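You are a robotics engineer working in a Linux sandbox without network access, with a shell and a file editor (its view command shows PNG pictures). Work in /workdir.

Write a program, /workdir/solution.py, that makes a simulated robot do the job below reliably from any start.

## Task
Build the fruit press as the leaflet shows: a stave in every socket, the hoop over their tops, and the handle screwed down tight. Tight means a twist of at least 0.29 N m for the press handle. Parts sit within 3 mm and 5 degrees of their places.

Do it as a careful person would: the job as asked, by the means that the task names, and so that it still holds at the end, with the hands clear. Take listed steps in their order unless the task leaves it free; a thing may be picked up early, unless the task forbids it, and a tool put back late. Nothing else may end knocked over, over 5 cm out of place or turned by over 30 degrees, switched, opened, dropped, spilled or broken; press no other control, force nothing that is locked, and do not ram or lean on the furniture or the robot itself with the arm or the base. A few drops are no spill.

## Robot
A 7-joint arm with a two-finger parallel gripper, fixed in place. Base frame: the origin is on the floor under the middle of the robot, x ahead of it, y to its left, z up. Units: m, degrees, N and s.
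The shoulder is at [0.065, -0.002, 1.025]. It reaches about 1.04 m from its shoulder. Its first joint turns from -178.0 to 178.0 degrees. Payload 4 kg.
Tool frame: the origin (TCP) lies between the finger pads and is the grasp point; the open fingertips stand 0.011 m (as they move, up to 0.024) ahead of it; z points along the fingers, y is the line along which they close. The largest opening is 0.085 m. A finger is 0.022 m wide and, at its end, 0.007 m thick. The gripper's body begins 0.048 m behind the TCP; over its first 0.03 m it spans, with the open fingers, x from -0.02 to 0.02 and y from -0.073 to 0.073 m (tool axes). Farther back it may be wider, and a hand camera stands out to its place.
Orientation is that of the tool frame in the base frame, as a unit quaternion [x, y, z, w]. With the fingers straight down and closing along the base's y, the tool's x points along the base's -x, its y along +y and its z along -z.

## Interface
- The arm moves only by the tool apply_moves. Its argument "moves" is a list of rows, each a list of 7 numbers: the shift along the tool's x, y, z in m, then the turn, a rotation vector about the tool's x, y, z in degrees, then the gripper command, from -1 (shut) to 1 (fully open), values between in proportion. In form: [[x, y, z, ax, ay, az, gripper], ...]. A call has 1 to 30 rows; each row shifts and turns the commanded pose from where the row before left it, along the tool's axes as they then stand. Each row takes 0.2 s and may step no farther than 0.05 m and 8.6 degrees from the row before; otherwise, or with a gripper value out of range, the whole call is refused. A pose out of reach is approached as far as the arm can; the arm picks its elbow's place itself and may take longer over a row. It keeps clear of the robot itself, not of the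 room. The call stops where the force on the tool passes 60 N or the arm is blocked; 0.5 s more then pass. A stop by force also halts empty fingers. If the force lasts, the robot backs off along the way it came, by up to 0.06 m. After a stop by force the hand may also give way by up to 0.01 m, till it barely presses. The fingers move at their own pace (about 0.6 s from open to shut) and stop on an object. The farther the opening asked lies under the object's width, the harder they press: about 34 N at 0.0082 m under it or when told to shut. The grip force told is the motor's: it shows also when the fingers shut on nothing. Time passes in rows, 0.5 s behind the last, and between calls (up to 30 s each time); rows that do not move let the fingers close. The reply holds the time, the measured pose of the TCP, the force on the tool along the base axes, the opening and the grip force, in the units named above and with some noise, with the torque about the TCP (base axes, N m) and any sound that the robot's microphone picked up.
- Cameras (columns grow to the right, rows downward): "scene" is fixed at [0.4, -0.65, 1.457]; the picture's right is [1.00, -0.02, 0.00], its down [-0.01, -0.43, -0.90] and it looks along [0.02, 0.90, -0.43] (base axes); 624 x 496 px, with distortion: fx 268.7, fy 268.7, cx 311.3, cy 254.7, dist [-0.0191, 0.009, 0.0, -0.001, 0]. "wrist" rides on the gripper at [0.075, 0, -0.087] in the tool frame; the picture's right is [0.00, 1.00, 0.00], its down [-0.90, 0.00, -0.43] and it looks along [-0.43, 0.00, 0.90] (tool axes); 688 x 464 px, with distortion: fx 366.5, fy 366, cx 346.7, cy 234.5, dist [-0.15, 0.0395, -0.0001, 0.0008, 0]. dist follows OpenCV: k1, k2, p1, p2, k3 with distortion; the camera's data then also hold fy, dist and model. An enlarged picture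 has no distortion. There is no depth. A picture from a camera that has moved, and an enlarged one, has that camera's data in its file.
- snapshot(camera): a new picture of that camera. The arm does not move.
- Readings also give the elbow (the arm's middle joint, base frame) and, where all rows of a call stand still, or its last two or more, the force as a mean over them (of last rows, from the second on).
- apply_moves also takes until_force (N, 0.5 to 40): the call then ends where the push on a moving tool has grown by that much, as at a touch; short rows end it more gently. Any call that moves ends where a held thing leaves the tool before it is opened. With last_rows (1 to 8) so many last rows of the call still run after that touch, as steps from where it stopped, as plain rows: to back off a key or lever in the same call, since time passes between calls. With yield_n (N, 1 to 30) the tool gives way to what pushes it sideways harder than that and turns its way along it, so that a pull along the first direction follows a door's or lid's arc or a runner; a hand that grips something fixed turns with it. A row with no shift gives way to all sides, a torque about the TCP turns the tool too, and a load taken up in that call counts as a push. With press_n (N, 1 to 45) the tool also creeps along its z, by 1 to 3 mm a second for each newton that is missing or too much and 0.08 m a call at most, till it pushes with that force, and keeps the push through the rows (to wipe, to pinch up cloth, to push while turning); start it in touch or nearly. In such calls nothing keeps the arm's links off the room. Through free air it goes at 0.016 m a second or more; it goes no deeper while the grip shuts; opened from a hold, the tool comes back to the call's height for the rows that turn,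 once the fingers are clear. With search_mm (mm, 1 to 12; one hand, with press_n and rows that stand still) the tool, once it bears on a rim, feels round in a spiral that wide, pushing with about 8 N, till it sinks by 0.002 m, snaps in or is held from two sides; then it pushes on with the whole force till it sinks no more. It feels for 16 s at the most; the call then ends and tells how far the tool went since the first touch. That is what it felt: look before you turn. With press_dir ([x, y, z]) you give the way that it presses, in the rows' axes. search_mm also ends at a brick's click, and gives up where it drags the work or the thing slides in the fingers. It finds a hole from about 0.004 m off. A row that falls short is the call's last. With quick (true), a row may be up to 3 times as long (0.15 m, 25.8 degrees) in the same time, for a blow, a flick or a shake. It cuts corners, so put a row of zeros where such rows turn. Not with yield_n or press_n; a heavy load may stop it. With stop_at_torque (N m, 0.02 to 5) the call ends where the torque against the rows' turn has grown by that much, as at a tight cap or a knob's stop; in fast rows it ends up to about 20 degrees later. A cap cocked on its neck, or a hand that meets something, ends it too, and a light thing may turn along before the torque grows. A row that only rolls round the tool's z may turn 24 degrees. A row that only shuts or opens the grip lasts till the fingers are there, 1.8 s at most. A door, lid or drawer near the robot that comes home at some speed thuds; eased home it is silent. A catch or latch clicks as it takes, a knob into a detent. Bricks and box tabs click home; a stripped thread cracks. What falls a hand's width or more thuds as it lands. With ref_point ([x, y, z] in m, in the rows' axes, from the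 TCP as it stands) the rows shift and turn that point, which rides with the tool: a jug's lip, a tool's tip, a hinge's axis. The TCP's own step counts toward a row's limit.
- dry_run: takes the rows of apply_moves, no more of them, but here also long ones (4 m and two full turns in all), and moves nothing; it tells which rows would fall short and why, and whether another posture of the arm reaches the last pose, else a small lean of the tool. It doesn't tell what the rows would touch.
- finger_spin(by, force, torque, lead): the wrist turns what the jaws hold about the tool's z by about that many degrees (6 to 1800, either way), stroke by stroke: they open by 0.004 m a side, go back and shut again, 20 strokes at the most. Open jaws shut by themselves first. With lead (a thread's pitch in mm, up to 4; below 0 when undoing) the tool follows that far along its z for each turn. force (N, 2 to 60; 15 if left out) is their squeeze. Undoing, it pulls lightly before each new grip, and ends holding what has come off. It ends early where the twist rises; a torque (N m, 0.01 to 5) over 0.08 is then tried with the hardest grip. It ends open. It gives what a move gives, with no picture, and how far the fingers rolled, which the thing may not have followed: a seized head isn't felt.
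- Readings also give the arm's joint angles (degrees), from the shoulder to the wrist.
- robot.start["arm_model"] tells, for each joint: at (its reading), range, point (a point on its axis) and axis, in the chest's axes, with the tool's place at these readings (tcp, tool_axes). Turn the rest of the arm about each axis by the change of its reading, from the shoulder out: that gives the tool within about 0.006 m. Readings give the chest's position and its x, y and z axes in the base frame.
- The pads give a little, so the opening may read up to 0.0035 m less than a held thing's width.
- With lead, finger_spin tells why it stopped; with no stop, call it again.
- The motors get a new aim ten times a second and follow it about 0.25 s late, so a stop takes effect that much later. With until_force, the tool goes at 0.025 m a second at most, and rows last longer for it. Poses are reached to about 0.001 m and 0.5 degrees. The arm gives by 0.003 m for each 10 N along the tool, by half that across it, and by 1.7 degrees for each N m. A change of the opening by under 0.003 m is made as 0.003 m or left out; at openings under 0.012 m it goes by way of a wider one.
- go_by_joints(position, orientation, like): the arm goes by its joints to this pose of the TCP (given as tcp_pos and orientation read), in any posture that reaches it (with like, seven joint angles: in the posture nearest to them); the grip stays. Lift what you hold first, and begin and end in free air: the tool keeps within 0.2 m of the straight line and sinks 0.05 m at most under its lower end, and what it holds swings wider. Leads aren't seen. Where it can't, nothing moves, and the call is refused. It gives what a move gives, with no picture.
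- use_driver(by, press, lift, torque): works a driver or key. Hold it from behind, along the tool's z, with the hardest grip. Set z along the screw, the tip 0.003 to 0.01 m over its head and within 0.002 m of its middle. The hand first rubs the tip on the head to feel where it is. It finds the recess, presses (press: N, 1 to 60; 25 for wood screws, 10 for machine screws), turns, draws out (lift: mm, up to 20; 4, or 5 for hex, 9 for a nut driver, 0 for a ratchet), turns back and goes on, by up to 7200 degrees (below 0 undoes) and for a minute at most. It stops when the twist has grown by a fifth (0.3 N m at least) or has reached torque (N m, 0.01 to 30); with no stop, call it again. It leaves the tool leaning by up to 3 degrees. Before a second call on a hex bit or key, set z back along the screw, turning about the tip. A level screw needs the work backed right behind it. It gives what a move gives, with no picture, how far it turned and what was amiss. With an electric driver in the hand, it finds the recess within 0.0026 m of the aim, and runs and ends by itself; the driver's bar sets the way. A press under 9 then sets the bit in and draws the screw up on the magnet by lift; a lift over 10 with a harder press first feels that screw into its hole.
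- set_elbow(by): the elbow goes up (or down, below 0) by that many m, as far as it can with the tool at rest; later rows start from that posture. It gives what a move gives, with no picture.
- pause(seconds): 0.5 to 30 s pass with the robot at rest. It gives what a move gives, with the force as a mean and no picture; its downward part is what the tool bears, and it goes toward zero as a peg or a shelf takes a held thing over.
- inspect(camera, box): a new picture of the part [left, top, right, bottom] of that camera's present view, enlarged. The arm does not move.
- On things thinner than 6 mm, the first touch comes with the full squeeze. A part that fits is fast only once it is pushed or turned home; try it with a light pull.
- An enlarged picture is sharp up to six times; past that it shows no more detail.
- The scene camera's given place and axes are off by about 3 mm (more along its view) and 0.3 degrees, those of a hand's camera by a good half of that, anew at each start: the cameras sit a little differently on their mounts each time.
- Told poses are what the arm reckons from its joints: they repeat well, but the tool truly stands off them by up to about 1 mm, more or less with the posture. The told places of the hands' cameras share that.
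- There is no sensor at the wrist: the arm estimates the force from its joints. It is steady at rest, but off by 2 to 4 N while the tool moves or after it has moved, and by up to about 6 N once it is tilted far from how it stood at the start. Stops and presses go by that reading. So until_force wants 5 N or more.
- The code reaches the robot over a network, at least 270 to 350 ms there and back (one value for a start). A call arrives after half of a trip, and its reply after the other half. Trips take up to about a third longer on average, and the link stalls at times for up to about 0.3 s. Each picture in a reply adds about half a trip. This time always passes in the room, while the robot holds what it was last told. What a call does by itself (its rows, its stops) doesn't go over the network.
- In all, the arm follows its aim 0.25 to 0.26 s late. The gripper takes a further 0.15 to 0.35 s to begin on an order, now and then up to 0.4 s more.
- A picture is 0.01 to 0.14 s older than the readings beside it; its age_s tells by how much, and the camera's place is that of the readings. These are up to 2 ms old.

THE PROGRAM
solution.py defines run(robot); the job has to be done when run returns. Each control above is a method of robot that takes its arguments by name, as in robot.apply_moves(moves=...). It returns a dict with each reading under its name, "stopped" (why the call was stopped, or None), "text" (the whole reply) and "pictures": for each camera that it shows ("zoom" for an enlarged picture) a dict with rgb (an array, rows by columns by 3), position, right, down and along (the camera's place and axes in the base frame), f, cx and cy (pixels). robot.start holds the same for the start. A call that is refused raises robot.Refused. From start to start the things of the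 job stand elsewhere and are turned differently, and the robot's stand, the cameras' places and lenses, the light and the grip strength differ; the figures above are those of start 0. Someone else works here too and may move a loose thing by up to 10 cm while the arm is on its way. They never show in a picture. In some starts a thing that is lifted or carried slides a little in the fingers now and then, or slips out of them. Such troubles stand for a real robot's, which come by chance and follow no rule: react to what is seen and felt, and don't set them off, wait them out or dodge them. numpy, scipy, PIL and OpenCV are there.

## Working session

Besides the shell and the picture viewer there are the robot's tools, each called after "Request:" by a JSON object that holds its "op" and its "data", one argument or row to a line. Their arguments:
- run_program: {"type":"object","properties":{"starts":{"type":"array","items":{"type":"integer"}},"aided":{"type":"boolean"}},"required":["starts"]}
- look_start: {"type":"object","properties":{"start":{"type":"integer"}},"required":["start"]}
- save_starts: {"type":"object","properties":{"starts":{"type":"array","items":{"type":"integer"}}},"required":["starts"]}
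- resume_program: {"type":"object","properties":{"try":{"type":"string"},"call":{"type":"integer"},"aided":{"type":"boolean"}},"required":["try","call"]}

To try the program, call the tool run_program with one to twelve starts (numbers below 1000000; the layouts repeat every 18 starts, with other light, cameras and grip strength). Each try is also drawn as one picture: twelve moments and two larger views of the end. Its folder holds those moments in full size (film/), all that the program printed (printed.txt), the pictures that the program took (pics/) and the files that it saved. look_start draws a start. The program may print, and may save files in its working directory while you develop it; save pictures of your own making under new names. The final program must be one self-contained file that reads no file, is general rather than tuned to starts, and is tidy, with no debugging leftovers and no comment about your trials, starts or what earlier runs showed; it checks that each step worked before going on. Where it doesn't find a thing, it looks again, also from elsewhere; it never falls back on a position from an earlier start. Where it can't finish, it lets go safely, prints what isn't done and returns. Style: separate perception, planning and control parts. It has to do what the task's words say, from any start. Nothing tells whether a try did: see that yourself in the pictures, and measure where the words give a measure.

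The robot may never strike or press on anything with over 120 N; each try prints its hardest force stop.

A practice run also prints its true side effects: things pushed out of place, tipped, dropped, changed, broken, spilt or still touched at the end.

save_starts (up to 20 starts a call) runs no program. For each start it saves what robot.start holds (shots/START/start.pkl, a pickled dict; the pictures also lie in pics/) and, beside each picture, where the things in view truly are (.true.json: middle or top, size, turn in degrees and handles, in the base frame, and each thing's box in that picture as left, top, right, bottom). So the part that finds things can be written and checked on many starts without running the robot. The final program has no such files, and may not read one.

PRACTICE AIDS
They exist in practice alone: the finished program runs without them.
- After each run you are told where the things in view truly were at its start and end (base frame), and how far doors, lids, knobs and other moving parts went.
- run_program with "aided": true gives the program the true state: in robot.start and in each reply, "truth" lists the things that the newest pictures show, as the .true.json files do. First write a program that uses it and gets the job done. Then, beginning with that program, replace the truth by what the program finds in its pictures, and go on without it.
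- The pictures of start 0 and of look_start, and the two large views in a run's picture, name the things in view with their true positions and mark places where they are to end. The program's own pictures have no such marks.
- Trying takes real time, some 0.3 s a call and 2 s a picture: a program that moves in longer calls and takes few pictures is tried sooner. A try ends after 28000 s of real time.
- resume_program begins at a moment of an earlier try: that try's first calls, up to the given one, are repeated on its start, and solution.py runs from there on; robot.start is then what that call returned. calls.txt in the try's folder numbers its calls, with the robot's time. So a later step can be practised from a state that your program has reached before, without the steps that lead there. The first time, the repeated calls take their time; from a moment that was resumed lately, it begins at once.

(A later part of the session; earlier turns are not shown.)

```bash
cd /workdir && cat src/5_job.py | grep -v '#DEV$' | head -c 29500
```

```text
# =====================================================================================
# The job
# =====================================================================================

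TIGHT = 0.6  # N m; twice what is asked, as the arm only estimates the twist
IN_PLACE = 0.45  # the share of a part's edges that a picture must show in its seat


class Job:
    """Carries the steps out and checks each of them."""

    def __init__(self, robot):
        self.robot = robot
        self.arm = Arm(robot)
        self.eyes = Eyes(robot, self.arm)
        self.kin = Kinematics(robot.start)
        self.world = World()
        self.planner = Planner(self.kin, self.world)
        self.held = None
        self.tight = False

    # ---- getting about and looking

    def travel(self, goal):
        """Takes the hand through free air to an Approach's entry."""
        if goal is None:
            raise NoWay("no pose within reach is clear")
        for _ in range(4):
            solids = hand_solids(self.arm.gap) + (part_solids(self.held.kind, self.held.frame) if self.held else ())
            stops = self.planner.route(self.arm.q, goal, solids, self.held is not None)
            if stops is None or not self.planner.allowed(goal.q):
                break
            try:
                for tool, q in stops:
                    self.swing(tool, q)
                return
            except self.robot.Refused:
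                self.planner.barred.append(q)
        self.planner.barred.append(goal.q)
        raise NoWay("no clear way was found")

    def swing(self, tool, q, splits=3):
        """One straight move of the joints; one that the robot refuses is made in halves."""
        try:
            if self.arm.by_joints(tool, q):
                raise Setback("the arm was stopped on its way")
        except self.robot.Refused:
            if not splits:
                raise
            halfway = (self.arm.q + q) / 2
            self.swing(self.kin.chain(halfway)[0], halfway, splits - 1)
            self.swing(tool, q, splits - 1)

    def in_hand(self):
        return Thing(self.held.kind, self.arm.tool @ self.held.frame)

    def look(self):
        """Takes a wide picture and brings the list of loose parts up to date. Gives it and the parts in it."""
        view = self.eyes.wide()
        hidden = view.hidden(self.world.press_pieces() + (self.in_hand().pieces() if self.held else []))
        things = find_things(view, self.world.table, hidden)
        self.world.take_in(view, hidden, things)
        return view, things

    def go_to_see(self, point, distance, sides=None, slant=0):
        """Aims the hand camera at a point; tells whether it got there.

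        sides are the ways in which it may look, as angles from the line of reach, the wanted one first.
        """
        headings = None if sides is None else bearing(point - self.kin.shoulder) + np.array(sides)
        for _ in range(2):
            try:
                plan = self.planner.viewpoint(point, distance, self.arm.q, self.arm.gap, self.held, headings, slant)
                self.travel(plan)
                return True
            except NoWay:
                pass
        return False

    def look_around(self, point):
        """Pictures of a place from above and from all sides within reach."""
        if self.held is None and self.arm.opening < FULL_OPENING:
            self.go_to_see(point, 0.4)
            if self.planner.is_clear(self.arm.aim, FULL_OPENING):
                self.arm.open(FULL_OPENING)
        s = 1 if self.arm.q[6] > 0 else -1
        stations = ((None, 0), ((90 * s, 60 * s), 30), ((0, 25, -25), 35), ((-90 * s, -60 * s), 30), ((-150 * s,), 20))
        return [self.look()[0] for sides, slant in stations if self.go_to_see(point, 0.4, sides, slant)]

    def seek_pan(self):
        """The rough middle of the pan's rim, from the scene camera or else from a sweep of the hand camera."""
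        middle = spot_pan(self.eyes.scene())
        for heading in (60, 30, 0, -30, -60):
            if middle is None:
                tool = pose(self.kin.shoulder + direction(heading) * 0.45 + Z * 0.14, attitude(heading, 40))
                self.swing(tool, self.kin.postures(tool)[0])
                middle = spot_pan(self.eyes.wide())
        if middle is None:
            raise Setback("the pan was not found")
        return middle

    def study_pan(self):
        """Finds the pan, and measures it and the hand camera's mounting from several sides."""
        world = self.world
        world.pan = pose(self.seek_pan() - Z * (RIM_TOP - 0.03))
        s = 1 if self.arm.q[6] > 0 else -1
        wides, closes = [], []
        for sides, distance, slant in (((125, 105, 45), 0.42, 0), ((90, 70), 0.33, 35), ((0,), 0.38, 10),
                                       ((-90, -70), 0.33, 35), ((-90, -70, -45), 0.33, 0)):
            if not any(self.go_to_see(apply(world.pan, Z * RIM_TOP), distance, [s * side], slant) for side in sides):
                continue
            self.arm.hold_still(1)
            wide = self.eyes.wide()
            if not wides:
                around = np.vstack([circle(r, 0, 200) for r in np.arange(0.12, 0.3, 0.02)])
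                around = apply(world.pan, around[around @ unit(world.pan[:3, 3] * [1, 1, 0]) < 0.05])
                self.eyes.white = white_balance(wide.picture, wide.project(around))
            pan = find_pan(wide, world.pan if wides else None)
            if pan is not None:
                world.pan = pan
                wides.append(wide)
                closes.append(self.eyes.enlarged(wide, apply(pan, circle(PAN_RADIUS, RIM_TOP))))
        if len(closes) < 3:
            raise Setback("the pan was not recognised")
        self.eyes.mount, pan = calibrate(closes, world.pan)
        for view in wides + closes:
            view.remount(self.eyes.mount)
        world.pan = face_spout(wides, pan)
        world.leaflet = find_leaflet(wides, pan)

    def survey(self, stations):
        """Pictures of the table at places given as (to the left of, behind) the pan."""
        pan = self.world.pan[:3, 3]
        back = direction(bearing(pan)) if self.world.leaflet is None else self.world.leaflet[:3, 0]
        return [self.look()[0] for left, behind in stations
                if self.go_to_see(pan + np.cross(Z, back) * left + back * behind, 0.48)]

    def examine(self, place):
        """Brings what is known of the parts round a place up to date."""
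        point = np.r_[place[:2], self.world.table + 0.03]
        self.world.reconcile(self.look_around(point), point)

    def study_handle(self, handle):
        """Makes out which way up the loose handle lies, from pictures all round it and a close one across its bar."""
        world, views = self.world, self.look_around(handle.middle)
        across = wrap(bearing(handle.frame[:3, 0]) + 90 - bearing(handle.middle - self.kin.shoulder), 180)
        if self.go_to_see(handle.middle, 0.24, wrap(across + np.array([0, 30, -30, 180, 150, -150, 60, -60])), 45):
            views.append(self.eyes.wide())
        world.forget(handle)
        world.add(lie_of_handle([(view, world.explained(view)) for view in views], world.pan, handle))

    def take_stock(self, place=None):
        """Looks for the parts not accounted for: round a place, over the table, at odd patches and in the pan."""
        world = self.world
        if place is not None:
            self.examine(place)
        for stations in (((0.38, 0.03), (0.38, -0.16), (0.0, -0.2), (-0.36, -0.16), (-0.36, 0.06)),
                         ((-0.56, 0.0), (-0.2, -0.3), (0.2, -0.3), (0.56, 0.0))):
            if world.missing():
                for odd in world.unexplained(self.survey(stations))[:3] + [world.pan[:3, 3]]:
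                    if world.missing():
                        self.examine(odd)
        if world.area is None:
            world.note_area()
        if world.due is not None and world.due.kind is HANDLE and world.of_kind(HANDLE):
            self.study_handle(world.of_kind(HANDLE)[0])

    def pan_in(self, view, guess, reach=0.003):
        """The pan's pose as a picture shows it near a guess, and the number of edges that bear it out."""
        in_front = self.world.press_pieces(guess)[1:] + (self.in_hand().pieces() if self.held else [])
        pan, share, count = fit_pan(view, guess, reach, in_front, spread=(10, 10, 0.001, 3))
        return pan, count if share > 0.6 and count > 25 else 0

    def locate_pan(self):
        """Looks at the pan from a little way off; if it has moved, measures it anew from two more sides."""
        world, found, views = self.world, [], []
        for sides in (None, (90, 60), (-90, -60)):
            rim = apply(world.pan, Z * RIM_TOP)
            if not self.go_to_see(rim, 0.38, sides, 25):
                continue
            view = self.eyes.wide()
            pan, count = self.pan_in(view, world.pan)
            if count and not found and apart(pan, world.pan) < 0.0025:
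                return
            middle = None if count else spot_pan(view)
            if middle is not None:
                middle = view.on_level(view.project(middle), rim[2]) - Z * RIM_TOP
                pan, count = max((self.pan_in(view, pose(middle, turn(Z * yaw) @ world.pan[:3, :3]), 0.012)
                                  for yaw in range(-15, 15, 5)), key=lambda fit: fit[1])
            if count:
                world.pan = pan
                found.append(pan)
                views.append(view)
        if not found:
            raise Setback("the pan was not found again")
        world.pan = face_spout(views, rigid(np.mean(found[-2:], 0)), all_pieces(world.press_parts()))

    def check_hold(self, view, enough=0.92):
        """Measures how the held part sits in the fingers; tells whether the picture showed that."""
        frame, share = fit_hold(view, self.held, enough)
        if share > 0.55:
            self.held = Thing(self.held.kind, frame)
        return share > 0.55

    # ---- taking, bringing and letting go

    def take(self, kind, tilts):
        """Picks up a loose part of a kind with one of the tilts, moving it to a handier place first if need be."""
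        for _ in range(5):
            if not self.world.of_kind(kind):
                self.take_stock()
            how, plan, thing = self.planner.fetch(kind, tilts, self.arm.q)
            if how is None:
                break
            if how == "drag":
                self.drag(plan, thing)
                continue
            self.pick_up(plan, thing)
            if how == "use":
                return
            self.put_down(self.planner.handier_place(self.held, tilts, self.arm.q, self.arm.gap))
        raise Setback(f"no {kind.name} can be taken", next((t.middle for t in self.world.of_kind(kind)), None))

    def go_to_part(self, plan, thing):
        """Goes to a plan's entry and looks whether the part is still there. Gives the part and the way as seen."""
        world = self.world
        if abs(self.arm.opening - plan.opening) > 0.002:
            self.arm.open(plan.opening)
        self.travel(plan)
        view, things = self.look()
        hidden = world.explained(view, thing) | hidden_by_pan(view, world.pan, thing)
        seen, share = sighting(view, thing.kind, thing.frame, hidden, 0.006)
        world.forget(thing)
        rivals = [sighting(view, t.kind, t.frame, hidden, 0.002)[1] for t in things
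                  if same_part(t, seen) and np.linalg.norm(t.middle - seen.middle) > 0.004]
        way = [seen.frame @ inverse(thing.frame) @ tool for tool in plan.way]
        if (share < max([0.45 if world.askew(thing) else 0.55] + rivals) or shown_gone(view, seen, hidden)
                or Obstacles(world).room(way[-1], hand_solids(plan.opening)) < 0):
            raise Setback(f"the {thing.kind.name} does not lie as it did", thing.middle)
        return seen, way

    def pick_up(self, plan, thing):
        """Grips a part, lifts it clear and looks whether it sits in the fingers as it should."""
        arm, kind = self.arm, thing.kind
        seen, way = self.go_to_part(plan, thing)
        stopped = arm.line(way[1], way[-1], speed=0.025, until_force=10)
        sizes = (kind.grip_width, STAVE_THICK if kind is STAVE else kind.grip_width, kind.height)
        width = sizes[np.argmax(abs(way[-1][:3, 1] @ seen.frame[:3, :3]))]
        if not stopped and arm.grip(width):
            frame = inverse(arm.aim) @ seen.frame
            self.held = Thing(kind, frame if kind is HOOP else shifted(frame, -Y * apply(frame, kind.middle)[1]))
            care = {"until_force": 12, "speed": 0.025} if apart(pose(seen.middle), self.world.pan) < 0.13 else {}
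            out = self.planner.way_out(self.held, arm.aim, arm.q)
            if not arm.line(*out, **care) and fit_hold(self.eyes.wide(), self.held, 0.6)[1] > 0.5:
                return
            arm.line(*out[-2::-1], way[-1], speed=0.025, until_force=8)
        self.release(plan.opening)
        arm.line(way[0])
        raise Setback(f"the fingers did not get a good hold of the {kind.name}", thing.middle)

    def drag(self, plan, thing):
        """Drags a part over the table under the fingertips, and looks where it has got to."""
        _, way = self.go_to_part(plan, thing)
        stroke = (way[-1] - way[0])[:3, 3] * [1, 1, 0]
        if not self.arm.line(way[1], shifted(way[-1], Z * 0.002 - stroke), speed=0.025, until_force=8):
            self.arm.wipe(stroke, 7)
        self.arm.rise(0.06, speed=0.06)
        self.take_stock(thing.middle + stroke)

    def put_down(self, plan):
        """Sets the held part on the table as planned and draws the hand back; looks how a leaning part has settled."""
        self.travel(plan)
        thing = Thing(self.held.kind, plan.tool @ self.held.frame)
        self.check_hold(self.look()[0])
        if self.lower(thing.frame, [(0.006, 0.025), (-0.001, 0.008)], 6) > 0.005:
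            self.arm.rise(0.03)
            raise Setback(f"the {thing.kind.name} met something before the table")
        self.release(plan.opening)
        if self.world.askew(thing):
            self.arm.line(self.arm.aim @ pose(-Z * 0.06), speed=0.04)
            self.take_stock(thing.middle)
        else:
            self.world.add(thing)
            self.arm.line(retreat(self.arm.aim))

    def lay_aside(self):
        """Lowers the held part, however it sits in the fingers, onto a bare place and lets go. Gives the place."""
        plan = self.planner.any_place(self.held, self.arm.q, self.arm.gap)
        self.travel(plan)
        self.arm.line(plan.tool, speed=0.02, until_force=6)
        place = self.in_hand().middle
        self.release(plan.opening)
        self.arm.line(retreat(self.arm.aim))
        return place

    def bring(self, seat, offset, yaws, opening=None):
        """Carries the held part to an offset from a seat in the pan's frame, and checks pan and hold there.

        Gives the seat in the base frame, turned by the chosen one of the yaws, and the opening to let go with.
        """
        world = self.world
        for located in (False, True):
            plan = self.planner.placement(self.held, world.pan @ seat, offset, yaws, self.arm.q, opening)
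            self.travel(plan)
            chosen = plan.tool @ self.held.frame
            view = self.eyes.wide()
            self.check_hold(view)
            pan, count = self.pan_in(view, world.pan)
            if count > 70 and apart(pan, world.pan) < 0.0025:
                return pan @ inverse(world.pan) @ chosen, plan.opening
            in_front = self.in_hand().pieces() + [apply(world.pan, PAN_PIECES[1])]
            if located or (count <= 70 and wood_in_place(view, world.press_parts(), in_front)):
                return chosen, plan.opening
            self.locate_pan()

    def release(self, opening):
        self.arm.open(opening)
        self.held = None

    def over(self, seat, height):
        """The tool pose that holds the part at a height over a seat."""
        return shifted(seat, Z * height) @ inverse(self.held.frame)

    def height_over(self, seat):
        return (self.in_hand().frame - seat)[2, 3]

    def lower(self, seat, legs, force):
        """Lowers the held part toward a seat by (height, speed) legs, until it bears. Gives the height left."""
        heights, speeds = zip(*legs)
        self.arm.line(*[self.over(seat, height) for height in heights], speed=speeds, until_force=force)
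        return self.height_over(seat)

    def fit_in(self, seat, legs, force, home):
        """Lowers the held part to less than home over its seat, feeling for the way wherever it bears before that.

        Gives the height left. Where it finds no way, it lifts the part off again.
        """
        hover = self.arm.aim[2, 3]
        height = self.lower(seat, legs, force)
        for _ in range(4):
            if not home < height < legs[0][0]:
                break
            self.arm.feel_in(9)
            if self.height_over(seat) > height - 0.0015:
                break
            seat = shifted(seat, (self.in_hand().frame - seat)[:3, 3] * [1, 1, 0])
            self.arm.rise(0.003, speed=0.02)
            height = self.lower(seat, legs[-1:], force)
        if height > home:
            self.arm.rise(hover - self.arm.aim[2, 3], speed=0.05)
            raise Setback(f"the {self.held.kind.name} did not go home")
        return height

    def peck_in(self, seat, mouth):
        """Lowers the held stave into a socket of that depth; where it bears on the mouth, tries again beside it."""
        arm = self.arm
        above = shifted(arm.aim, (seat - self.in_hand().frame)[:3, 3] * [1, 1, 0]
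                        + Z * max(mouth + 0.006 - self.height_over(seat), 0))
        if not arm.line(above, speed=0.025, until_force=10):
            for aside in [0 * X, *(direction(angle) * 0.0018 for angle in (90, 270, 0, 180))]:
                height = self.lower(seat @ pose(aside), [(mouth + 0.004, 0.02), (-0.004, 0.01)], 10)
                if height < 0.008:
                    return
                if not mouth - 0.005 < height < mouth + 0.003:
                    break
                arm.rise(0.006, speed=0.03)
        arm.rise(above[2, 3] + 0.005 - arm.aim[2, 3], speed=0.05)
        raise Setback("the stave did not go into its socket")

    def confirm(self):
        """Looks whether the part that was just let go sits in its place, and counts it as built in."""
        world = self.world
        seat, view = world.placed(world.due), self.eyes.wide()
        share = world.share_seen([view], world.due)
        if share < IN_PLACE:
            raise Setback(f"the {seat.kind.name} is not seen in its place", seat.middle)
        world.build_in()

    # ---- the steps

    def draw_pan_near(self, pull):
        """Slides the empty pan toward the robot by its spindle."""
        arm = self.arm
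        plan = self.planner.spindle_grasp(arm.q)
        arm.open(0.04)
        self.travel(plan)
        gripped = not arm.line(plan.tool, speed=0.025, until_force=8) and arm.grip(2 * SPINDLE_RADIUS)
        if gripped:
            arm.line(shifted(plan.tool, pull), speed=0.015, until_force=25)
        arm.open(plan.opening)
        arm.line(arm.aim @ pose(-Z * 0.07))
        if not gripped:
            raise Setback("the fingers missed the spindle")
        self.world.pan = shifted(self.world.pan, pull)

    def thread_on(self, part):
        """Lowers a plate, block or collar down the spindle onto what is there."""
        top = SPINDLE_TOP - part.frame[2, 3]
        if self.held is None:
            tilts = (0, 15, 30, 36, 42, 50, 56, 62)
            self.take(part.kind, self.planner.usable_tilts(self.world.placed(part), top + 0.02, tilts, self.arm.q))
        seat, opening = self.bring(part.frame, Z * (top + 0.02), Planner.HEADINGS)
        self.fit_in(seat, [(top + 0.005, 0.025), (-0.003, 0.01)], 7, 0.004)
        self.release(opening)
        self.arm.line(self.arm.aim @ pose(-Z * 0.07))
        self.confirm()

    def set_stave(self, part):
        """Stands a stave on its end, takes it again by its top and puts it into a socket."""
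        for _ in range(3):
            if self.held is None:
                self.take(STAVE, {35: 0.0, 30: 0.1, 40: 0.1, 25: 0.4, 45: 0.3, 52: 0.8})
            if self.held.frame[2, 2] > 0:
                self.held = self.held.flipped()
            if self.held.frame[2, 2] < -0.96 and self.arm.held_width == STAVE_THICK:
                break
            self.put_down(self.planner.standing_place(self.held, self.arm.q))
        else:
            raise Setback("no stave could be taken by its top")
        depth = RING_TOP - PAN_FLOOR
        seat, opening = self.bring(part.frame, Z * (depth + 0.014) - Y * 0.022, (0, 180), STAVE_THICK + 0.008)
        self.peck_in(seat, depth)
        self.release(opening)
        self.arm.rise(0.04)
        self.confirm()

    def lay_hoop(self, part):
        """Lays the hoop over the staves' tops."""
        rise = SPINDLE_TOP + 0.018 - HOOP_SEAT
        if self.held is None:
            self.take(HOOP, self.planner.usable_tilts(self.world.placed(part), rise, (20, 30, 40, 50, 58), self.arm.q))
        seat, opening = self.bring(part.frame, Z * rise, Planner.HEADINGS, HOOP.grip_width + 0.008)
        self.fit_in(seat, [(0.022, 0.025), (-0.003, 0.006)], 8, 0.003)
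        self.release(opening)
        self.arm.line(self.arm.aim @ pose(-Z * 0.07), speed=0.06)
        self.confirm()

    def start_handle(self, part):
        """Sets the handle on the spindle's thread and gives it its first half turn."""
        world = self.world
        top = SPINDLE_TOP - HANDLE_SEAT
        if self.held is None:
            self.take(HANDLE, {0: 0.0})
        heading = bearing(world.pan[:3, 3] - self.kin.shoulder) + 90
        yaw = heading + bearing(attitude(0) @ self.held.frame[:3, 0]) - bearing(world.pan[:3, 0])
        seat, _ = self.bring(pose(Z * HANDLE_SEAT), Z * (top + 0.02), [yaw])
        self.fit_in(seat, [(top + 0.004, 0.025), (0.004, 0.005)], 5, THREAD_LENGTH + 0.004)
        self.arm.roll(180, 6, THREAD_PITCH, self.held.frame @ pose(rotation=turn(X * 180)), stop_at_torque=0.4)
        part.frame[:3, :3] = turn(Z * bearing((inverse(world.pan) @ self.in_hand().frame)[:3, 0]))
        self.release(HANDLE.grip_width + 0.012)
        self.arm.rise(0.03)
        self.confirm()

    def sight_handle(self):
        """Goes above the handle on the spindle and measures how it is turned. Gives the correction, or None."""
        world, arm = self.world, self.arm
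        handle = world.press_parts()[-1]
        if apart(arm.aim, handle.frame) > 0.015 or lean(arm.aim) < 170:
            away = bearing(world.pan[:3, 3] - self.kin.shoulder)
            above = pinch(handle.middle, away, 0, HANDLE.grip_width, handle.frame[2, 3] + 0.04)
            arm.open(HANDLE.grip_width + 0.012)
            self.travel(self.planner.choose([Approach([above], arm.opening, 0.0)], arm.q, Obstacles(world)))
        view = self.eyes.wide()
        angle = handle_turn(view, handle)
        world.built[-1].frame[:3, :3] = turn(Z * (angle or 0)) @ world.built[-1].frame[:3, :3]
        return angle

    def grip_handle(self):
        """Winds the wrist back above the handle, and takes it by its hub. Gives the stroke that is then free."""
        world, arm = self.world, self.arm
        handle = world.press_parts()[-1]
        away = bearing(world.pan[:3, 3] - self.kin.shoulder)
        heading = away + 90 + wrap(bearing(handle.frame[:3, 0]) - away - 90 + 40, 180) - 40
        tool = pinch(handle.middle, heading, 0, HANDLE.grip_width, handle.frame[2, 3] + 0.005)
        back = wrap(heading - away) - wrap(bearing(arm.aim[:3, 0]) - away + 30) + 30
        if abs(back) > 1:
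            arm.roll(-back, 23)
        if arm.line(shifted(tool, Z * 0.024), tool, speed=0.025, until_force=8) or not arm.grip(HANDLE.grip_width):
            arm.open(HANDLE.grip_width + 0.012)
            arm.line(shifted(tool, Z * 0.03))
            raise Setback("the fingers missed the handle's hub")
        return heading - away + 90

    def screw_handle(self):
        """Turns the handle down, stroke by stroke, until it twice withstands the tightening torque."""
        world, arm = self.world, self.arm
        for _ in range(16):
            self.sight_handle()
            stroke = max(self.grip_handle(), 60)
            before = arm.aim
            tight = (arm.roll(stroke, 12, THREAD_PITCH * stroke / 360, stop_at_torque=0.25)
                     and arm.roll(50, 2, stop_at_torque=TIGHT) and arm.roll(44, 2, stop_at_torque=TIGHT))
            turned = (bearing(before[:3, 0]) - bearing(arm.aim[:3, 0]) + 10) % 360 - 10
            frame = turned_about(np.zeros(3), -Z * turned) @ world.built[-1].frame
            frame[2, 3] = max(frame[2, 3] - THREAD_PITCH * turned / 360, HANDLE_SEAT)
            world.built[-1].frame = frame
            arm.open(HANDLE.grip_width + 0.012)
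            arm.rise(0.028)
            if tight and frame[2, 3] > HANDLE_SEAT + 0.003:
                raise Setback("the handle binds above its seat")
            if tight:
                self.tight = True
                self.sight_handle()
                return
        raise Setback("the handle did not get tight")

    def inspect_press(self):
        """Takes the hand clear, and looks from the side whether hoop and handle sit in their places."""
        world = self.world
        if self.go_to_see(apply(world.pan, Z * HOOP_SEAT), 0.3, None, 45):
            view = self.eyes.wide()
            for part in world.built:
                if part.kind in (HOOP, HANDLE) and world.share_seen([view], part) < IN_PLACE:
                    raise Setback(f"the last look does not show the {part.kind.name} in its place")

    # ---- the whole

    def install(self, part):
        if part not in self.world.built:
            self.world.due = part
            {STAVE: self.set_stave, HOOP: self.lay_hoop, HANDLE: self.start_handle}.get(part.kind, self.thread_on)(part)

    def recover(self, trouble, again):
        """Finds out how things stand after a setback; a part that is still held the second time is laid aside."""
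        place = getattr(trouble, "place", None)
        if again:
            self.planner.barred.clear()
        if self.held is not None and self.arm.held_width is None:
            place = self.in_hand().middle
            self.release(self.arm.gap + 0.01)
            self.arm.rise(0.04, speed=0.025, until_force=10)
        elif self.held is not None and again:
            place = self.lay_aside()
        if place is not None:
            self.take_stock(place)

    def attempt(self, step, *args):
        """Carries a step out, trying it again after a setback or a picture that made no sense."""
        troubles = []
        self.planner.barred.clear()
        while len(troubles) < 12:
            try:
                if troubles:
                    self.recover(troubles[-1], len(troubles) % 2 == 0)
                step(*args)
                return
            except (Setback, self.robot.Refused, ValueError, IndexError, cv2.error) as trouble:
                troubles.append(trouble)
                print(f"Setback: {trouble}.")
        raise troubles[-1]

    def build(self):
        self.attempt(self.study_pan)
        pull = self.planner.pan_pull()
        if pull is not None:
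            self.attempt(self.draw_pan_near, pull)
            self.attempt(self.study_pan)
        self.attempt(self.take_stock)
        for part in self.planner.order_of_work():
            self.attempt(self.install, part)
        self.attempt(self.screw_handle)
        self.arm.rise(0.06)
        self.inspect_press()

    def withdraw(self):
        """Sets down whatever is held and takes the hand clear."""
        with suppress(Exception):
            self.attempt(lambda: self.held and self.lay_aside())
        with suppress(Exception):
            if self.held:
                self.arm.rise(self.world.table + 0.03 - self.arm.aim[2, 3], speed=0.025, until_force=6)
                self.release(self.arm.gap + 0.012)
            if not self.planner.is_clear(self.arm.aim, self.arm.gap) or self.arm.aim[2, 3] < self.world.table + 0.15:
                self.arm.rise(0.08, speed=0.025, until_force=10)

    def undone(self):
        left = [f"{self.world.left(kind)} x {kind.name}" for kind in KINDS if self.world.left(kind)]
        return ["the closing check"] if self.tight else left + ["tightening the handle"]


def run(robot):
    job = Job(robot)
    try:
        job.build()
        print("The press is built and its handle is tight.")
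    except Exception as trouble:
        job.withdraw()
        print(f"Stopped: {trouble}. Not done: {', '.join(job.undone())}.")
```

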